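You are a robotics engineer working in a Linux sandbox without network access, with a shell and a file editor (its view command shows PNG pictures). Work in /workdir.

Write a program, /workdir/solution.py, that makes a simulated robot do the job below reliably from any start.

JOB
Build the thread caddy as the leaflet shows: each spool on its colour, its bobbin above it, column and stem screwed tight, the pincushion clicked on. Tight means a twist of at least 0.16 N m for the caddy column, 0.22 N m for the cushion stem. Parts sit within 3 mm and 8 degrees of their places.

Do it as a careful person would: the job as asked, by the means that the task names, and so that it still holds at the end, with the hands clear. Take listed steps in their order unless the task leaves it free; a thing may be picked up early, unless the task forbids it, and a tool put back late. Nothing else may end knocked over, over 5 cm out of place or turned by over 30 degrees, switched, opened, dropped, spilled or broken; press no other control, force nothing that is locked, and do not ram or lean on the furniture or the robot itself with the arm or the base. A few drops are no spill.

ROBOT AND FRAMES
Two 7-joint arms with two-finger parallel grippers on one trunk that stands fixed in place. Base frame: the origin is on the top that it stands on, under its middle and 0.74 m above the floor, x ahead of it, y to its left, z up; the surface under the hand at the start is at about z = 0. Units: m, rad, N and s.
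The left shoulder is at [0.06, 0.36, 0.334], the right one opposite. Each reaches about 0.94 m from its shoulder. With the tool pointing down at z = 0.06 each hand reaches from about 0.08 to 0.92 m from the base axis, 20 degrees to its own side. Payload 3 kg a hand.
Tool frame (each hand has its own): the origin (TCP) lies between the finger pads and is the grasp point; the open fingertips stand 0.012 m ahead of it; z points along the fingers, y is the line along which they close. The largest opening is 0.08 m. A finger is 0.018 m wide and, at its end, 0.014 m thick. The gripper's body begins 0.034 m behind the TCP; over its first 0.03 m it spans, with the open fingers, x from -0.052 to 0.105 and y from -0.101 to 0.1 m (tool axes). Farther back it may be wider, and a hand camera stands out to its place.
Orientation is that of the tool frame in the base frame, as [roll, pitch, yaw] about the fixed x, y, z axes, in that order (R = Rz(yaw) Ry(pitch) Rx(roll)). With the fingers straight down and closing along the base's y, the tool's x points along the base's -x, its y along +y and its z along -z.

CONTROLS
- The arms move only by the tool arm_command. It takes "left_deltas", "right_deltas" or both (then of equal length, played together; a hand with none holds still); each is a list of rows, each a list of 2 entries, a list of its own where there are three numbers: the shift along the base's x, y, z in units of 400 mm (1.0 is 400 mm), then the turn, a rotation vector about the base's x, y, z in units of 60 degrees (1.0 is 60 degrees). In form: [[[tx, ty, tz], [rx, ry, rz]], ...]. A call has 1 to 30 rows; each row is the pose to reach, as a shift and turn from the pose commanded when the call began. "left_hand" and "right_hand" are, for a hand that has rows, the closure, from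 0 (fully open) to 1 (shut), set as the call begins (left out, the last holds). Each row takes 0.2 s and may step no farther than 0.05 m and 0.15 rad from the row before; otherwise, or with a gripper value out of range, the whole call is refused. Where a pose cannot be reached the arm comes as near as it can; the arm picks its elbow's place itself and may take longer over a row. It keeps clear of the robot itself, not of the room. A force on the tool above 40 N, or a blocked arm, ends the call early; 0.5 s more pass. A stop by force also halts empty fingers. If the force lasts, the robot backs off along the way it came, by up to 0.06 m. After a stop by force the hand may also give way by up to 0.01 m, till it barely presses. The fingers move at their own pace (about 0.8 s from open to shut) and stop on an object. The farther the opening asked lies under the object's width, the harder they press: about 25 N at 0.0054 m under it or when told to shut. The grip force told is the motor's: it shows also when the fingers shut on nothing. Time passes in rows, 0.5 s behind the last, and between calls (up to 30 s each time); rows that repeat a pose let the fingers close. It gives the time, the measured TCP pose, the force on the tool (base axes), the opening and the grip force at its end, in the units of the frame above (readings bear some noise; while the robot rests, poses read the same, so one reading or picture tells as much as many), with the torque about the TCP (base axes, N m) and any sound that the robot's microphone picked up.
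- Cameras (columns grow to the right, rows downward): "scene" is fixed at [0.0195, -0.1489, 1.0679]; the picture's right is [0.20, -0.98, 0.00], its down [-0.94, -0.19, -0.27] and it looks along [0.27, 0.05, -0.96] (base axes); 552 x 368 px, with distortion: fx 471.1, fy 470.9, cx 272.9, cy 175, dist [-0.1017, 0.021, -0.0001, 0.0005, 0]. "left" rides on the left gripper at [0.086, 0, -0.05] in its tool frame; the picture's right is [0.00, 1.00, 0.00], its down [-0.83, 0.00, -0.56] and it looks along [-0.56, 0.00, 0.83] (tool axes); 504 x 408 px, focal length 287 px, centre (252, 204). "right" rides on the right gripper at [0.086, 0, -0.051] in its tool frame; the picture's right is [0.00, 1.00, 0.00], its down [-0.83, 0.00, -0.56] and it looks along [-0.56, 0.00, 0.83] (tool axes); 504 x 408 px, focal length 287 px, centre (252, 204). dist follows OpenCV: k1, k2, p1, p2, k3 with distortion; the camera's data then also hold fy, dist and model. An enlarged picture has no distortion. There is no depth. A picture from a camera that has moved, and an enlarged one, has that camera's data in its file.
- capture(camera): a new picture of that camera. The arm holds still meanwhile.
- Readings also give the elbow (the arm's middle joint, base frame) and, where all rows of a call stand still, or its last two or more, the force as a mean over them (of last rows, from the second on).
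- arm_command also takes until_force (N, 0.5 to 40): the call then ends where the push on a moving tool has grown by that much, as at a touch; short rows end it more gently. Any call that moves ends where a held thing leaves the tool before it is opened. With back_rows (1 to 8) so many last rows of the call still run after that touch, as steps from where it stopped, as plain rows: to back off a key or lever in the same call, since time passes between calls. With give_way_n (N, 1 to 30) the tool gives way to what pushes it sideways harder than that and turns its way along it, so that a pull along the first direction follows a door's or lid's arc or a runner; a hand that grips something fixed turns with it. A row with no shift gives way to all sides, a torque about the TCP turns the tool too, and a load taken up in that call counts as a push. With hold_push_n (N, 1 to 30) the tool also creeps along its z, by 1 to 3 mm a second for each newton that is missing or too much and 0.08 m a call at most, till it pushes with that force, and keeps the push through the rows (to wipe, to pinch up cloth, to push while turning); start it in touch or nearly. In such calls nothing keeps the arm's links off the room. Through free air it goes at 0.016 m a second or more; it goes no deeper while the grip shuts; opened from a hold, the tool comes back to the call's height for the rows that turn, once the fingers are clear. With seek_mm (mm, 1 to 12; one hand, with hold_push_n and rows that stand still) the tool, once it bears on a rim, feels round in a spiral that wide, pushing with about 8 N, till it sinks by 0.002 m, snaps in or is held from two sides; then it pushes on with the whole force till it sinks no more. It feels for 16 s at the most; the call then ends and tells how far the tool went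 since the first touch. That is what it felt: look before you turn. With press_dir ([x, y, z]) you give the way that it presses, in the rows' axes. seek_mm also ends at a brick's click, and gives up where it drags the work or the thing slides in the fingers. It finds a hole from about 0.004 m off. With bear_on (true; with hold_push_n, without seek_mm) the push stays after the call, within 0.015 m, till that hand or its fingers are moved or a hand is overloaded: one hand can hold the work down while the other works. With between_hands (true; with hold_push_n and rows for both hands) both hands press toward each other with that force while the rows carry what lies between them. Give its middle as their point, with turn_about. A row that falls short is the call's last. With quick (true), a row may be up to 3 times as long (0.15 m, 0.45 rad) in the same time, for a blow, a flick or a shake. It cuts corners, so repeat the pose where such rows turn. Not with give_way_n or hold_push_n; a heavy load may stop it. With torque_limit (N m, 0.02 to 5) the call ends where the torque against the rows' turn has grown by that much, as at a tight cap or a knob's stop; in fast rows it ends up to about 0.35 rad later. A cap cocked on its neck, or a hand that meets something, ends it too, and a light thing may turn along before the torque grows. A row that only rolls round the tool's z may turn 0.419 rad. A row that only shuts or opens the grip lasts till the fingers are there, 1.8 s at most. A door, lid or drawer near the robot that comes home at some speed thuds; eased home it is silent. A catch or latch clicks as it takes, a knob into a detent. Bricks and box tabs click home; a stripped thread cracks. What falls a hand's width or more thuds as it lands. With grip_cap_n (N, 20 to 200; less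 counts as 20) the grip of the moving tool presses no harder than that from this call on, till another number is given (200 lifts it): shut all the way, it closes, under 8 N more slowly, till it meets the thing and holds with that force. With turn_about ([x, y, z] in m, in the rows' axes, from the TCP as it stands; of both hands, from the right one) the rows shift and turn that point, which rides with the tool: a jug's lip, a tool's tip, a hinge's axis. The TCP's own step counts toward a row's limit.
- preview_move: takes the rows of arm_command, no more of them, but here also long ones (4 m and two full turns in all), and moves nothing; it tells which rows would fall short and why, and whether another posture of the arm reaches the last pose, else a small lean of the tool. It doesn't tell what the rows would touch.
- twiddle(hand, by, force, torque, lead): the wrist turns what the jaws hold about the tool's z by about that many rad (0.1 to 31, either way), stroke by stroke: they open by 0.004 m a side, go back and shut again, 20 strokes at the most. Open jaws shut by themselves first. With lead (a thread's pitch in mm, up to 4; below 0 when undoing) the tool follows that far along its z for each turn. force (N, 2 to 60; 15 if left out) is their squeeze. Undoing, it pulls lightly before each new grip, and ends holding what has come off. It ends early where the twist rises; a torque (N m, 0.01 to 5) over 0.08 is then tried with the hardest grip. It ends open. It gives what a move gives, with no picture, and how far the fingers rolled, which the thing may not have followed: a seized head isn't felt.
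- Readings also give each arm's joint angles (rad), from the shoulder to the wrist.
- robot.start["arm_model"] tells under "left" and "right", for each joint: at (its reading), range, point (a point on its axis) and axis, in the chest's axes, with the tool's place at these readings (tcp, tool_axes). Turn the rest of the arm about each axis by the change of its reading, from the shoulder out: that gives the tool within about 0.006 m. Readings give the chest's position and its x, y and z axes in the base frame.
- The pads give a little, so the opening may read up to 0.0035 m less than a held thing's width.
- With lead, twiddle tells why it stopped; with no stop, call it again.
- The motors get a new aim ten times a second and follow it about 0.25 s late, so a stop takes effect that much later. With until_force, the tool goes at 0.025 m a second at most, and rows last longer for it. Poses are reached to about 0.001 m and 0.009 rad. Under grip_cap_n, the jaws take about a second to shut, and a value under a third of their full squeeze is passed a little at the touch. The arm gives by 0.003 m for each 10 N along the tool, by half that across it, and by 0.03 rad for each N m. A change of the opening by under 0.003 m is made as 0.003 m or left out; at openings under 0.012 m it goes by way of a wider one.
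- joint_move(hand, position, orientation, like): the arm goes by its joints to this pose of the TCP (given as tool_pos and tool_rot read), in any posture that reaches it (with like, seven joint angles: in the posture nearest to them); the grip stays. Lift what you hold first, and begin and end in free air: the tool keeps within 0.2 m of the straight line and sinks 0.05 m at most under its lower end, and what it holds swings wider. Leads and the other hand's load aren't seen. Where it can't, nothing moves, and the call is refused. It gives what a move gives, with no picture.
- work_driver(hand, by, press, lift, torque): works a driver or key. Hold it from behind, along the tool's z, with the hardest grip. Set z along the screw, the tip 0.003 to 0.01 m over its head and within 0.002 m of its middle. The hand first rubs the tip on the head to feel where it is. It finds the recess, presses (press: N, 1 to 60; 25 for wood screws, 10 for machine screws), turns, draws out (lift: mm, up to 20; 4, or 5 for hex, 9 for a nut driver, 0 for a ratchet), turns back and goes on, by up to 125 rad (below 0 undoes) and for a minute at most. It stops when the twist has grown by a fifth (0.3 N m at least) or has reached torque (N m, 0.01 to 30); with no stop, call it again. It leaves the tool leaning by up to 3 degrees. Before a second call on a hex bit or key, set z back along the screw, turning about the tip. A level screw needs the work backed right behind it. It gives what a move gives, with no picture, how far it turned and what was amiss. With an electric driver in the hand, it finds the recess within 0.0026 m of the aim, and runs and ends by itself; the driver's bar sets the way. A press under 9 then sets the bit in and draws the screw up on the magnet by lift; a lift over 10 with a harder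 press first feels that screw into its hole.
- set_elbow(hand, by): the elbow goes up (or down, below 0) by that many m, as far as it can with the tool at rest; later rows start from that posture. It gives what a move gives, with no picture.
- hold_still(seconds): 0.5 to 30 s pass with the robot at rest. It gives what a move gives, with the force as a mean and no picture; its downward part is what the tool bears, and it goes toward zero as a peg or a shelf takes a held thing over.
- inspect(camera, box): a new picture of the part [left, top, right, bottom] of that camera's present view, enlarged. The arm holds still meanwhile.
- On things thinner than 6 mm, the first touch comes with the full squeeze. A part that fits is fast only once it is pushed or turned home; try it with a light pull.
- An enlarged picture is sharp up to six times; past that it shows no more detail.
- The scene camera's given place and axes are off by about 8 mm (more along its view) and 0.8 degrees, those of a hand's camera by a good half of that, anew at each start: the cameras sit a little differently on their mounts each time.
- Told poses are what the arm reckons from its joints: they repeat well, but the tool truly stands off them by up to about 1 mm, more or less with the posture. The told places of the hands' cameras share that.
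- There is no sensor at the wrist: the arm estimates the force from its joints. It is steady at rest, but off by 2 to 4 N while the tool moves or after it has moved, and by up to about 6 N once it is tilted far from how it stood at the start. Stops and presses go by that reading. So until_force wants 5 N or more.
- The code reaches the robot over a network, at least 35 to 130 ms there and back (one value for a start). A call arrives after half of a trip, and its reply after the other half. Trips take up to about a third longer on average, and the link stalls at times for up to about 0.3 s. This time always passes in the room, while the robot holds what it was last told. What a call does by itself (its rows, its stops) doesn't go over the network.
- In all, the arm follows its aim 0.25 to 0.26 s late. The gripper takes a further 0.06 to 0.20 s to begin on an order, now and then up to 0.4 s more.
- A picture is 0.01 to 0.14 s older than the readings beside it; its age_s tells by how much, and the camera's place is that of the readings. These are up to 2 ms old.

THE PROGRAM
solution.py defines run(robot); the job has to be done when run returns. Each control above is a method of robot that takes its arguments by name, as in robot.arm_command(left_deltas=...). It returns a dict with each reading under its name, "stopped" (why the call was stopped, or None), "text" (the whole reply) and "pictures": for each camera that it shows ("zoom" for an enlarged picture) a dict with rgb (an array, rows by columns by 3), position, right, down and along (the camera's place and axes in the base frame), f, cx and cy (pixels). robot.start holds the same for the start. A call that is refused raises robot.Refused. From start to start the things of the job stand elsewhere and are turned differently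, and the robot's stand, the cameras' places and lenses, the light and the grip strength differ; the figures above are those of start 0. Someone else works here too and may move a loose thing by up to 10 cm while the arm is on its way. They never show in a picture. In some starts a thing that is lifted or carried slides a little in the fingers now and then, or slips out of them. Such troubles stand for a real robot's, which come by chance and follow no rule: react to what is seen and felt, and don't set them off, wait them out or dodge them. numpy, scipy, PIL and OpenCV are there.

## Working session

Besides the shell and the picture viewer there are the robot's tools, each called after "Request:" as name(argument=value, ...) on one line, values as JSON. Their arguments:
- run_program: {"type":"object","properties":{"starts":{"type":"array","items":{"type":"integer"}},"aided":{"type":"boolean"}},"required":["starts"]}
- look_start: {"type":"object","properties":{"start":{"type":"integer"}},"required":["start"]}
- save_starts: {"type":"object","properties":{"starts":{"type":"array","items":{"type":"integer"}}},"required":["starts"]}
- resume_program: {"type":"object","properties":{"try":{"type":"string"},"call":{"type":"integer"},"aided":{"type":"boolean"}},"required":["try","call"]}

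Start 0 reads:
time: 0.0
left_tool_pos: [0.6246, -0.0077, 0.2938]
left_tool_rot: [3.142, 0.0, 3.142]
left_ft_force: [-0.1, 0.0, 0.2]
left_moment: [0.0, -0.02, 0.01]
left_finger_gap: 0.0799
left_grasp_force: 0.0
left_joint angles: [0.583, 0.415, -0.009, 1.595, 0.003, 1.131, 0.574]
left_elbow: [0.23, 0.249, 0.59]
right_tool_pos: [0.4266, -0.4874, 0.3607]
right_tool_rot: [-3.14, 0.002, 3.14]
right_ft_force: [-0.1, 0.0, 0.1]
right_moment: [0.0, -0.01, 0.0]
right_finger_gap: 0.0799
right_grasp_force: 0.0
right_joint angles: [-0.319, -0.517, -0.012, 2.51, -0.007, 1.147, -0.326]
right_elbow: [-0.0202, -0.3338, 0.6501]
chest position: [-0.0001, -0.0001, 0.3339]
chest axes: [[1.0, -0.0002, 0.0], [0.0002, 1.0, 0.0], [0.0, 0.0, 1.0]]
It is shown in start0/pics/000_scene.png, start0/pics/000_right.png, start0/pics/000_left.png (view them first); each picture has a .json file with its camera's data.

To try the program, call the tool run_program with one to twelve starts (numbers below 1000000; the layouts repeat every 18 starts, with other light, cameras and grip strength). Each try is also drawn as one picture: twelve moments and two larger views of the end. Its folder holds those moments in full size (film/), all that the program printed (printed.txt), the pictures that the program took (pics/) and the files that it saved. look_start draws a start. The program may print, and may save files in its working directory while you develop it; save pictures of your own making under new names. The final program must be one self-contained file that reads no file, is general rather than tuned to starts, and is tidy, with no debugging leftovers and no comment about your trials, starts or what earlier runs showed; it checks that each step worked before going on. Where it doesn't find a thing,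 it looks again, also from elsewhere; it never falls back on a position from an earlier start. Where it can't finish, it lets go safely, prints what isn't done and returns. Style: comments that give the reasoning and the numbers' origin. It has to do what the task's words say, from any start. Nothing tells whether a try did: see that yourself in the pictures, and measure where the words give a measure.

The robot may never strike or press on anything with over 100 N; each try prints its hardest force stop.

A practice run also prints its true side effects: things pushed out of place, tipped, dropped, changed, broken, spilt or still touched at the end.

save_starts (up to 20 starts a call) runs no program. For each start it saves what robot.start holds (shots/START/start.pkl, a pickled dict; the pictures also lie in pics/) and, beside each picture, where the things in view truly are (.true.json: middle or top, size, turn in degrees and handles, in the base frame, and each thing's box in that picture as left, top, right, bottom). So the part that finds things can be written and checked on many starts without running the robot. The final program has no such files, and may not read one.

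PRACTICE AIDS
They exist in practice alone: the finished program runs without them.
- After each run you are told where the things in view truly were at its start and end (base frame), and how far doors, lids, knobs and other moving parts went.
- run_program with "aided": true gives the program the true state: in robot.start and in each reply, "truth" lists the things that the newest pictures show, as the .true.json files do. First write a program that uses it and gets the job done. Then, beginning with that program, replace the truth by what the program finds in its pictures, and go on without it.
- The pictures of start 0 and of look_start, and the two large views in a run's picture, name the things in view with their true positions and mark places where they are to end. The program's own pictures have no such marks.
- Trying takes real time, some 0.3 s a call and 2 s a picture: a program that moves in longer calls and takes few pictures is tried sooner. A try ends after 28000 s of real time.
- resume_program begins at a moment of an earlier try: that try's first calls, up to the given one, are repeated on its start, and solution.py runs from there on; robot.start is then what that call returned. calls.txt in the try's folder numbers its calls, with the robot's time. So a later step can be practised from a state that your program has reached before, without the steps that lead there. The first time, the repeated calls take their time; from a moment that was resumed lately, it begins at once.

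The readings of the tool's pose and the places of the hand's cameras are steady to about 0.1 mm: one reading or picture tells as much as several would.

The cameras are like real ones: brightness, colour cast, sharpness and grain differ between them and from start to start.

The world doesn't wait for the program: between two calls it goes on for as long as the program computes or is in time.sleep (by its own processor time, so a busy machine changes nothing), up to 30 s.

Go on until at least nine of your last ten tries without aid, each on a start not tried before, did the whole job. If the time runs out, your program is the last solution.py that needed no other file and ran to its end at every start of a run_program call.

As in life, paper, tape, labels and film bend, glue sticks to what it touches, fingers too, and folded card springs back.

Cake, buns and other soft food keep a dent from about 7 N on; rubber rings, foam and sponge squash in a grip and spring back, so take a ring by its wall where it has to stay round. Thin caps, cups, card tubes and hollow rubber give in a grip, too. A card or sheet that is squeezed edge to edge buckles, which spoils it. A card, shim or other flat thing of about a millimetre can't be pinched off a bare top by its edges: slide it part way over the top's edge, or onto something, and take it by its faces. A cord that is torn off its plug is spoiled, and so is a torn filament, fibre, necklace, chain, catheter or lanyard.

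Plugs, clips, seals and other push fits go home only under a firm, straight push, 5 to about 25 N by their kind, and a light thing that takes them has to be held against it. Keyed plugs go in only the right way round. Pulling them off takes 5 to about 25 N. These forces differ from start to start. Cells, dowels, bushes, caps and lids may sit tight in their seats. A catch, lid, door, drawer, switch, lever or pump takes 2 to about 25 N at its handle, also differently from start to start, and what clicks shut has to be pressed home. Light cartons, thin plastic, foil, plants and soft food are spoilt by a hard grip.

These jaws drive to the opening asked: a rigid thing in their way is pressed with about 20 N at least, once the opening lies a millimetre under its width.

```bash
cd /workdir; ls -laR . | head -50; for f in start0/pics/*.json; do echo $f; cat $f; echo; done; nproc; free -g; python3 -c "import sys,cv2,scipy,numpy;print(sys.version,cv2.__version__,scipy.__version__,numpy.__version__)"
```

```text
.:
total 16
drwxr-xr-x  4 agent agent 4096 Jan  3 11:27 .
drwxr-xr-x 22 root  root  4096 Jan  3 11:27 ..
drwxr-xr-x  2 agent agent 4096 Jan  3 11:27 pics
drwxr-xr-x  3 agent agent 4096 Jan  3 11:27 start0

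./pics:
total 8
drwxr-xr-x 2 agent agent 4096 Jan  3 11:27 .
drwxr-xr-x 4 agent agent 4096 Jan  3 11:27 ..

./start0:
total 12
drwxr-xr-x 3 agent agent 4096 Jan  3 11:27 .
drwxr-xr-x 4 agent agent 4096 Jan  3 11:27 ..
drwxr-xr-x 2 agent agent 4096 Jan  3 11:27 pics

./start0/pics:
total 816
drwxr-xr-x 2 agent agent   4096 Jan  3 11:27 .
drwxr-xr-x 3 agent agent   4096 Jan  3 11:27 ..
-rw-r--r-- 1 agent agent    197 Jan  1  1970 000_left.json
-rw-r--r-- 1 agent agent 281653 Jan  1  1970 000_left.png
-rw-r--r-- 1 agent agent    198 Jan  1  1970 000_right.json
-rw-r--r-- 1 agent agent 242977 Jan  1  1970 000_right.png
-rw-r--r-- 1 agent agent    276 Jan  1  1970 000_scene.json
-rw-r--r-- 1 agent agent 285059 Jan  1  1970 000_scene.png
start0/pics/000_left.json
{"position": [0.5382, -0.0076, 0.3444], "right": [0.0002, 1.0, -0.0005], "down": [0.8267, 0.0001, 0.5626], "along": [0.5626, -0.0005, -0.8267], "f": 287.0, "cx": 252.0, "cy": 204.0, "age_s": 0.043}
start0/pics/000_right.json
{"position": [0.3397, -0.4873, 0.4124], "right": [0.0018, 1.0, -0.0019], "down": [0.8264, -0.0004, 0.5631], "along": [0.5631, -0.0026, -0.8264], "f": 287.0, "cx": 252.0, "cy": 204.0, "age_s": 0.033}
start0/pics/000_scene.json
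{"position": [0.0195, -0.1489, 1.0679], "right": [0.2017, -0.9795, 0.0], "down": [-0.9428, -0.1941, -0.271], "along": [0.2655, 0.0547, -0.9626], "f": 471.1, "cx": 272.9, "cy": 175.0, "fy": 470.9, "dist": [-0.1017, 0.021, -0.0001, 0.0005, 0], "model": "radial", "age_s": 0.045}
2
               total        used        free      shared  buff/cache   available
Mem:               3           0           3           0           0           3
Swap:              0           0           0
3.13.15 (main, Aug  5 2026, 12:25:43) [GCC 15.3.0] 4.12.0 1.16.1 2.3.5
```

View /workdir/start0/pics/000_scene.png

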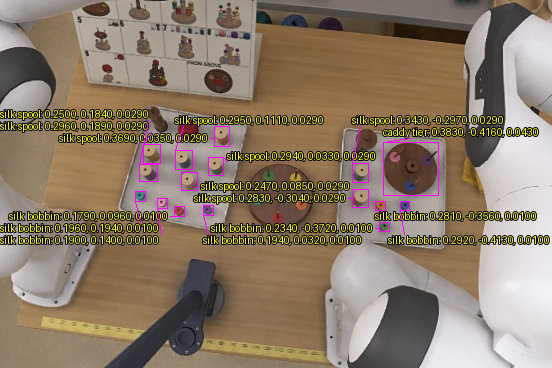

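View /workdir/start0/pics/000_right.png

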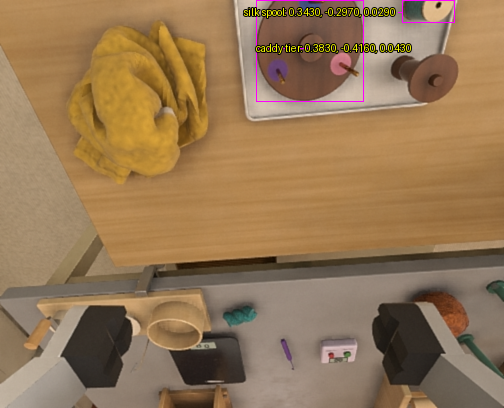

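View /workdir/start0/pics/000_left.png

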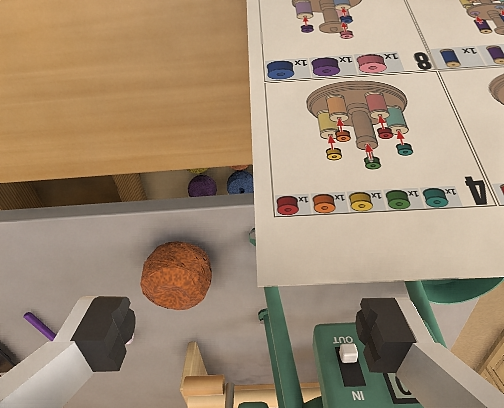

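Request:
save_starts(starts=[0,1,2,3,4,5,6,7,8,9,10,11,12,13,14,15,16,17])

```text
shots/0: start.pkl, pics/000_scene.true.json, pics/000_right.true.json, pics/000_left.true.json
shots/1: start.pkl, pics/000_scene.true.json, pics/000_right.true.json, pics/000_left.true.json
shots/2: start.pkl, pics/000_scene.true.json, pics/000_right.true.json, pics/000_left.true.json
shots/3: start.pkl, pics/000_scene.true.json, pics/000_right.true.json, pics/000_left.true.json
shots/4: start.pkl, pics/000_scene.true.json, pics/000_right.true.json, pics/000_left.true.json
shots/5: start.pkl, pics/000_scene.true.json, pics/000_right.true.json, pics/000_left.true.json
shots/6: start.pkl, pics/000_scene.true.json, pics/000_right.true.json, pics/000_left.true.json
shots/7: start.pkl, pics/000_scene.true.json, pics/000_right.true.json, pics/000_left.true.json
shots/8: start.pkl, pics/000_scene.true.json, pics/000_right.true.json, pics/000_left.true.json
shots/9: start.pkl, pics/000_scene.true.json, pics/000_right.true.json, pics/000_left.true.json
shots/10: start.pkl, pics/000_scene.true.json, pics/000_right.true.json, pics/000_left.true.json
shots/11: start.pkl, pics/000_scene.true.json, pics/000_right.true.json, pics/000_left.true.json
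shots/12: start.pkl, pics/000_scene.true.json, pics/000_right.true.json, pics/000_left.true.json
shots/13: start.pkl, pics/000_scene.true.json, pics/000_right.true.json, pics/000_left.true.json
shots/14: start.pkl, pics/000_scene.true.json, pics/000_right.true.json, pics/000_left.true.json
shots/15: start.pkl, pics/000_scene.true.json, pics/000_right.true.json, pics/000_left.true.json
shots/16: start.pkl, pics/000_scene.true.json, pics/000_right.true.json, pics/000_left.true.json
shots/17: start.pkl, pics/000_scene.true.json, pics/000_right.true.json, pics/000_left.true.json
```

```bash
cd /workdir; ls -R shots/0; cat shots/0/pics/000_scene.true.json; echo; cat shots/0/pics/000_right.true.json; echo; cat shots/0/pics/000_left.true.json; python3 -c "
import pickle
d=pickle.load(open('shots/0/start.pkl','rb'))
for k,v in d.items():
    if k=='pictures':
        for c,p in v.items(): print(c,{a:(b if a!='rgb' else b.shape) for a,b in p.items()})
    else: print(k,':',v)
"
```

```text
shots/0:
pics
start.pkl

shots/0/pics:
000_left.json
000_left.png
000_left.true.json
000_right.json
000_right.png
000_right.true.json
000_scene.json
000_scene.png
000_scene.true.json
{"time_s": 0.0, "things": [{"name": "caddy tier", "centre": [0.383, -0.416, 0.043], "size": [0.128, 0.128, 0.078], "yaw": -85.0, "tilt": 0, "foot_top_z": [0.004, 0.082], "box": [383, 142, 438, 195]}, {"name": "silk spool", "centre": [0.283, -0.304, 0.029], "size": [0.029, 0.029, 0.05], "yaw": -85.0, "tilt": 0, "foot_top_z": [0.004, 0.054], "box": [352, 189, 368, 207]}, {"name": "silk bobbin", "centre": [0.179, 0.096, 0.01], "size": [0.021, 0.021, 0.012], "yaw": -173.0, "tilt": 0, "foot_top_z": [0.004, 0.016], "box": [174, 206, 184, 216]}, {"name": "silk spool", "centre": [0.369, 0.035, 0.029], "size": [0.029, 0.029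, 0.05], "yaw": -91.0, "tilt": 0, "foot_top_z": [0.004, 0.054], "box": [214, 126, 229, 146]}, {"name": "silk bobbin", "centre": [0.281, -0.356, 0.01], "size": [0.021, 0.021, 0.012], "yaw": 88.0, "tilt": 0, "foot_top_z": [0.004, 0.016], "box": [375, 201, 385, 210]}, {"name": "silk spool", "centre": [0.296, 0.189, 0.029], "size": [0.029, 0.029, 0.05], "yaw": -91.0, "tilt": 0, "foot_top_z": [0.004, 0.054], "box": [143, 144, 160, 163]}, {"name": "silk spool", "centre": [0.294, 0.033, 0.029], "size": [0.029, 0.029, 0.05], "yaw": -91.0, "tilt": 0, "foot_top_z": [0.004, 0.054], "box": [208, 157, 223, 175]}, {"name": "silk bobbin", "centre": [0.234, -0.372, 0.01], "size": [0.021, 0.021, 0.012], "yaw": 5.0, "tilt": 0, "foot_top_z": [0.004, 0.016], "box": [379, 222, 389, 231]}, {"name": "silk spool", "centre": [0.343, -0.297, 0.029], "size": [0.029, 0.029, 0.05], "yaw": -85.0, "tilt": 0, "foot_top_z": [0.004, 0.054], "box": [352, 163, 368, 182]}, {"name": "silk bobbin", "centre": [0.196, 0.194, 0.01], "size": [0.021, 0.021, 0.012], "yaw": -91.0, "tilt": 0, "foot_top_z": [0.004, 0.016], "box": [135, 191, 145, 201]}, {"name": "silk spool", "centre": [0.295, 0.111, 0.029], "size": [0.029, 0.029, 0.05], "yaw": -91.0, "tilt": 0, "foot_top_z": [0.004, 0.054], "box": [175, 150, 192, 169]}, {"name": "silk bobbin", "centre": [0.292, -0.413, 0.01], "size": [0.021, 0.021, 0.012], "yaw": 23.0, "tilt": 0, "foot_top_z": [0.004, 0.016], "box": [400, 201, 409, 210]}, {"name": "silk spool", "centre": [0.25, 0.184, 0.029], "size": [0.029, 0.029, 0.05], "yaw": -117.0, "tilt": 0, "foot_top_z": [0.004, 0.054], "box": [139, 164, 157, 181]}, {"name": "silk bobbin", "centre": [0.194, 0.032, 0.01], "size": [0.021, 0.021, 0.012], "yaw": -91.0, "tilt": 0, "foot_top_z": [0.004, 0.016], "box": [203, 205, 213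, 215]}, {"name": "silk spool", "centre": [0.247, 0.085, 0.029], "size": [0.029, 0.029, 0.05], "yaw": -75.0, "tilt": 0, "foot_top_z": [0.004, 0.054], "box": [181, 172, 197, 190]}, {"name": "silk bobbin", "centre": [0.19, 0.14, 0.01], "size": [0.021, 0.021, 0.012], "yaw": -91.0, "tilt": 0, "foot_top_z": [0.004, 0.016], "box": [157, 198, 167, 208]}]}
{"time_s": 0.0, "things": [{"name": "caddy tier", "centre": [0.383, -0.416, 0.043], "size": [0.128, 0.128, 0.078], "yaw": -85.0, "tilt": 0, "foot_top_z": [0.004, 0.082], "box": [256, 0, 363, 101]}, {"name": "silk spool", "centre": [0.283, -0.304, 0.029], "size": [0.029, 0.029, 0.05], "yaw": -85.0, "tilt": 0, "foot_top_z": [0.004, 0.054]}, {"name": "silk bobbin", "centre": [0.179, 0.096, 0.01], "size": [0.021, 0.021, 0.012], "yaw": -173.0, "tilt": 0, "foot_top_z": [0.004, 0.016]}, {"name": "silk spool", "centre": [0.369, 0.035, 0.029], "size": [0.029, 0.029, 0.05], "yaw": -91.0, "tilt": 0, "foot_top_z": [0.004, 0.054]}, {"name": "silk bobbin", "centre": [0.281, -0.356, 0.01], "size": [0.021, 0.021, 0.012], "yaw": 88.0, "tilt": 0, "foot_top_z": [0.004, 0.016]}, {"name": "silk spool", "centre": [0.296, 0.189, 0.029], "size": [0.029, 0.029, 0.05], "yaw": -91.0, "tilt": 0, "foot_top_z": [0.004, 0.054]}, {"name": "silk spool", "centre": [0.294, 0.033, 0.029], "size": [0.029, 0.029, 0.05], "yaw": -91.0, "tilt": 0, "foot_top_z": [0.004, 0.054]}, {"name": "silk bobbin", "centre": [0.234, -0.372, 0.01], "size": [0.021, 0.021, 0.012], "yaw": 5.0, "tilt": 0, "foot_top_z": [0.004, 0.016]}, {"name": "silk spool", "centre": [0.343, -0.297, 0.029], "size": [0.029, 0.029, 0.05], "yaw": -85.0, "tilt": 0, "foot_top_z": [0.004, 0.054], "box": [402, 0, 454, 22]}, {"name": "silk bobbin", "centre": [0.196, 0.194, 0.01], "size": [0.021, 0.021, 0.012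], "yaw": -91.0, "tilt": 0, "foot_top_z": [0.004, 0.016]}, {"name": "silk spool", "centre": [0.295, 0.111, 0.029], "size": [0.029, 0.029, 0.05], "yaw": -91.0, "tilt": 0, "foot_top_z": [0.004, 0.054]}, {"name": "silk bobbin", "centre": [0.292, -0.413, 0.01], "size": [0.021, 0.021, 0.012], "yaw": 23.0, "tilt": 0, "foot_top_z": [0.004, 0.016]}, {"name": "silk spool", "centre": [0.25, 0.184, 0.029], "size": [0.029, 0.029, 0.05], "yaw": -117.0, "tilt": 0, "foot_top_z": [0.004, 0.054]}, {"name": "silk bobbin", "centre": [0.194, 0.032, 0.01], "size": [0.021, 0.021, 0.012], "yaw": -91.0, "tilt": 0, "foot_top_z": [0.004, 0.016]}, {"name": "silk spool", "centre": [0.247, 0.085, 0.029], "size": [0.029, 0.029, 0.05], "yaw": -75.0, "tilt": 0, "foot_top_z": [0.004, 0.054]}, {"name": "silk bobbin", "centre": [0.19, 0.14, 0.01], "size": [0.021, 0.021, 0.012], "yaw": -91.0, "tilt": 0, "foot_top_z": [0.004, 0.016]}]}
{"time_s": 0.0, "things": [{"name": "caddy tier", "centre": [0.383, -0.416, 0.043], "size": [0.128, 0.128, 0.078], "yaw": -85.0, "tilt": 0, "foot_top_z": [0.004, 0.082]}, {"name": "silk spool", "centre": [0.283, -0.304, 0.029], "size": [0.029, 0.029, 0.05], "yaw": -85.0, "tilt": 0, "foot_top_z": [0.004, 0.054]}, {"name": "silk bobbin", "centre": [0.179, 0.096, 0.01], "size": [0.021, 0.021, 0.012], "yaw": -173.0, "tilt": 0, "foot_top_z": [0.004, 0.016]}, {"name": "silk spool", "centre": [0.369, 0.035, 0.029], "size": [0.029, 0.029, 0.05], "yaw": -91.0, "tilt": 0, "foot_top_z": [0.004, 0.054]}, {"name": "silk bobbin", "centre": [0.281, -0.356, 0.01], "size": [0.021, 0.021, 0.012], "yaw": 88.0, "tilt": 0, "foot_top_z": [0.004, 0.016]}, {"name": "silk spool", "centre": [0.296, 0.189, 0.029], "size": [0.029, 0.029, 0.05], "yaw": -91.0, "tilt": 0, "foot_top_z": [0.004, 0.054]}, {"name":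 "silk spool", "centre": [0.294, 0.033, 0.029], "size": [0.029, 0.029, 0.05], "yaw": -91.0, "tilt": 0, "foot_top_z": [0.004, 0.054]}, {"name": "silk bobbin", "centre": [0.234, -0.372, 0.01], "size": [0.021, 0.021, 0.012], "yaw": 5.0, "tilt": 0, "foot_top_z": [0.004, 0.016]}, {"name": "silk spool", "centre": [0.343, -0.297, 0.029], "size": [0.029, 0.029, 0.05], "yaw": -85.0, "tilt": 0, "foot_top_z": [0.004, 0.054]}, {"name": "silk bobbin", "centre": [0.196, 0.194, 0.01], "size": [0.021, 0.021, 0.012], "yaw": -91.0, "tilt": 0, "foot_top_z": [0.004, 0.016]}, {"name": "silk spool", "centre": [0.295, 0.111, 0.029], "size": [0.029, 0.029, 0.05], "yaw": -91.0, "tilt": 0, "foot_top_z": [0.004, 0.054]}, {"name": "silk bobbin", "centre": [0.292, -0.413, 0.01], "size": [0.021, 0.021, 0.012], "yaw": 23.0, "tilt": 0, "foot_top_z": [0.004, 0.016]}, {"name": "silk spool", "centre": [0.25, 0.184, 0.029], "size": [0.029, 0.029, 0.05], "yaw": -117.0, "tilt": 0, "foot_top_z": [0.004, 0.054]}, {"name": "silk bobbin", "centre": [0.194, 0.032, 0.01], "size": [0.021, 0.021, 0.012], "yaw": -91.0, "tilt": 0, "foot_top_z": [0.004, 0.016]}, {"name": "silk spool", "centre": [0.247, 0.085, 0.029], "size": [0.029, 0.029, 0.05], "yaw": -75.0, "tilt": 0, "foot_top_z": [0.004, 0.054]}, {"name": "silk bobbin", "centre": [0.19, 0.14, 0.01], "size": [0.021, 0.021, 0.012], "yaw": -91.0, "tilt": 0, "foot_top_z": [0.004, 0.016]}]}stopped : None
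text : time: 0.0
left_tool_pos: [0.6246, -0.0077, 0.2938]
left_tool_rot: [3.142, 0.0, 3.142]
left_ft_force: [-0.1, 0.0, 0.2]
left_moment: [0.0, -0.02, 0.01]
left_finger_gap: 0.0799
left_grasp_force: 0.0
left_joint angles: [0.583, 0.415, -0.009, 1.595, 0.003, 1.131, 0.574]
left_elbow: [0.23, 0.249, 0.59]
right_tool_pos: [0.4266, -0.4874, 0.3607]
right_tool_rot: [-3.14, 0.002, 3.14]
right_ft_force: [-0.1, 0.0, 0.1]
right_moment: [0.0, -0.01, 0.0]
right_finger_gap: 0.0799
right_grasp_force: 0.0
right_joint angles: [-0.319, -0.517, -0.012, 2.51, -0.007, 1.147, -0.326]
right_elbow: [-0.0202, -0.3338, 0.6501]
chest position: [-0.0001, -0.0001, 0.3339]
chest axes: [[1.0, -0.0002, 0.0], [0.0002, 1.0, 0.0], [0.0, 0.0, 1.0]]
time : 0.0
left_tool_pos : [0.6246, -0.0077, 0.2938]
left_tool_rot : [3.142, 0.0, 3.142]
left_ft_force : [-0.1, 0.0, 0.2]
left_moment : [0.0, -0.02, 0.01]
left_finger_gap : 0.0799
left_grasp_force : 0.0
left_joint angles : [0.583, 0.415, -0.009, 1.595, 0.003, 1.131, 0.574]
left_elbow : [0.23, 0.249, 0.59]
right_tool_pos : [0.4266, -0.4874, 0.3607]
right_tool_rot : [-3.14, 0.002, 3.14]
right_ft_force : [-0.1, 0.0, 0.1]
right_moment : [0.0, -0.01, 0.0]
right_finger_gap : 0.0799
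right_grasp_force : 0.0
right_joint angles : [-0.319, -0.517, -0.012, 2.51, -0.007, 1.147, -0.326]
right_elbow : [-0.0202, -0.3338, 0.6501]
chest position : [-0.0001, -0.0001, 0.3339]
chest axes : [[1.0, -0.0002, 0.0], [0.0002, 1.0, 0.0], [0.0, 0.0, 1.0]]
scene {'position': array([ 0.0195, -0.1489,  1.0679]), 'right': array([ 0.2017, -0.9795,  0.    ]), 'down': array([-0.9428, -0.1941, -0.271 ]), 'along': array([ 0.2655,  0.0547, -0.9626]), 'f': 471.1, 'cx': 272.9, 'cy': 175.0, 'fy': 470.9, 'dist': array([-1.017e-01,  2.100e-02, -1.000e-04,  5.000e-04,  0.000e+00]), 'model': 'radial', 'age_s': 0.045, 'rgb': (368, 552, 3)}
right {'position': array([ 0.3397, -0.4873,  0.4124]), 'right': array([ 0.0018,  1.    , -0.0019]), 'down': array([ 8.264e-01, -4.000e-04,  5.631e-01]), 'along': array([ 0.5631, -0.0026, -0.8264]), 'f': 287.0, 'cx': 252.0, 'cy': 204.0, 'age_s': 0.033, 'rgb': (408, 504, 3)}
left {'position': array([ 0.5382, -0.0076,  0.3444]), 'right': array([ 2.e-04,  1.e+00, -5.e-04]), 'down': array([8.267e-01, 1.000e-04, 5.626e-01]), 'along': array([ 5.626e-01, -5.000e-04, -8.267e-01]), 'f': 287.0, 'cx': 252.0, 'cy': 204.0, 'age_s': 0.043, 'rgb': (408, 504, 3)}
arm_model : {'left': {'at': [0.58381, 0.41574, -0.00803, 1.59506, 0.00332, 1.13062, 0.57491], 'range': [[-2.86234, 2.86234], [-1.72788, 1.72788], [-2.86234, 2.86234], [0.10472, 3.03687], [-2.86234, 2.86234], [-0.57596, 3.12414], [-3.64774, 2.07694]], 'point': [[0.06, 0.36, 0.0], [0.06, 0.36, 0.0], [0.1665, 0.2896, 0.2891], [0.2298, 0.2486, 0.2558], [0.5507, 0.0403, 0.1669], [0.5507, 0.0403, 0.1669], [0.6246, -0.0075, 0.0599]], 'axis': [[0.0, 0.0, -1.0], [0.5512, 0.8344, 0.0], [-0.337, 0.2226, -0.9148], [0.545, 0.8384, 0.0032], [-0.7593, 0.492, 0.426], [0.5438, 0.8392, 0.0002], [-0.0002, -0.0001, 1.0]], 'slides':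 [False, False, False, False, False, False, False], 'tcp': [0.6246, -0.0075, -0.0401], 'tool_axes': [[-1.0, 0.0, -0.0002], [0.0001, 1.0, 0.0001], [0.0002, 0.0001, -1.0]]}, 'right': {'at': [-0.31992, -0.51644, -0.01222, 2.50891, -0.00768, 1.14755, -0.32585], 'range': [[-2.86234, 2.86234], [-1.72788, 1.72788], [-2.86234, 2.86234], [0.10472, 3.03687], [-2.86234, 2.86234], [-0.57596, 3.12414], [-3.64774, 2.07694]], 'point': [[0.06, -0.36, 0.0], [0.06, -0.36, 0.0], [-0.0881, -0.3109, 0.2748], [-0.0203, -0.3344, 0.3156], [0.3431, -0.4587, 0.2336], [0.3431, -0.4587, 0.2336], [0.4266, -0.4871, 0.1268]], 'axis': [[0.0, 0.0, 1.0], [0.3145, 0.9492, 0.0], [-0.4687, 0.1553, 0.8696], [0.3246, 0.9458, 0.0061], [0.8638, -0.2939, -0.4094], [0.3217, 0.9469, -0.001], [0.0011, -0.0014, -1.0]], 'slides': [False, False, False, False, False, False, False], 'tcp': [0.4267, -0.4873, 0.0268], 'tool_axes': [[-1.0, 0.0016, -0.0011], [0.0016, 1.0, -0.0014], [0.0011, -0.0014, -1.0]]}}
```

```bash
cd /workdir; mkdir -p tmp; python3 -c "
import pickle,numpy as np,cv2
ims=[pickle.load(open(f'shots/{i}/start.pkl','rb'))['pictures']['scene']['rgb'] for i in range(18)]
for k in range(2):
    g=np.vstack([np.hstack(ims[9*k+3*r:9*k+3*r+3]) for r in range(3)])
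    cv2.imwrite(f'tmp/grid{k}.png',g[:,:,::-1])
cv2.imwrite('tmp/s0.png',cv2.resize(ims[0],None,fx=3,fy=3,interpolation=cv2.INTER_CUBIC)[:,:,::-1])
"
```

```text
(no output)
```

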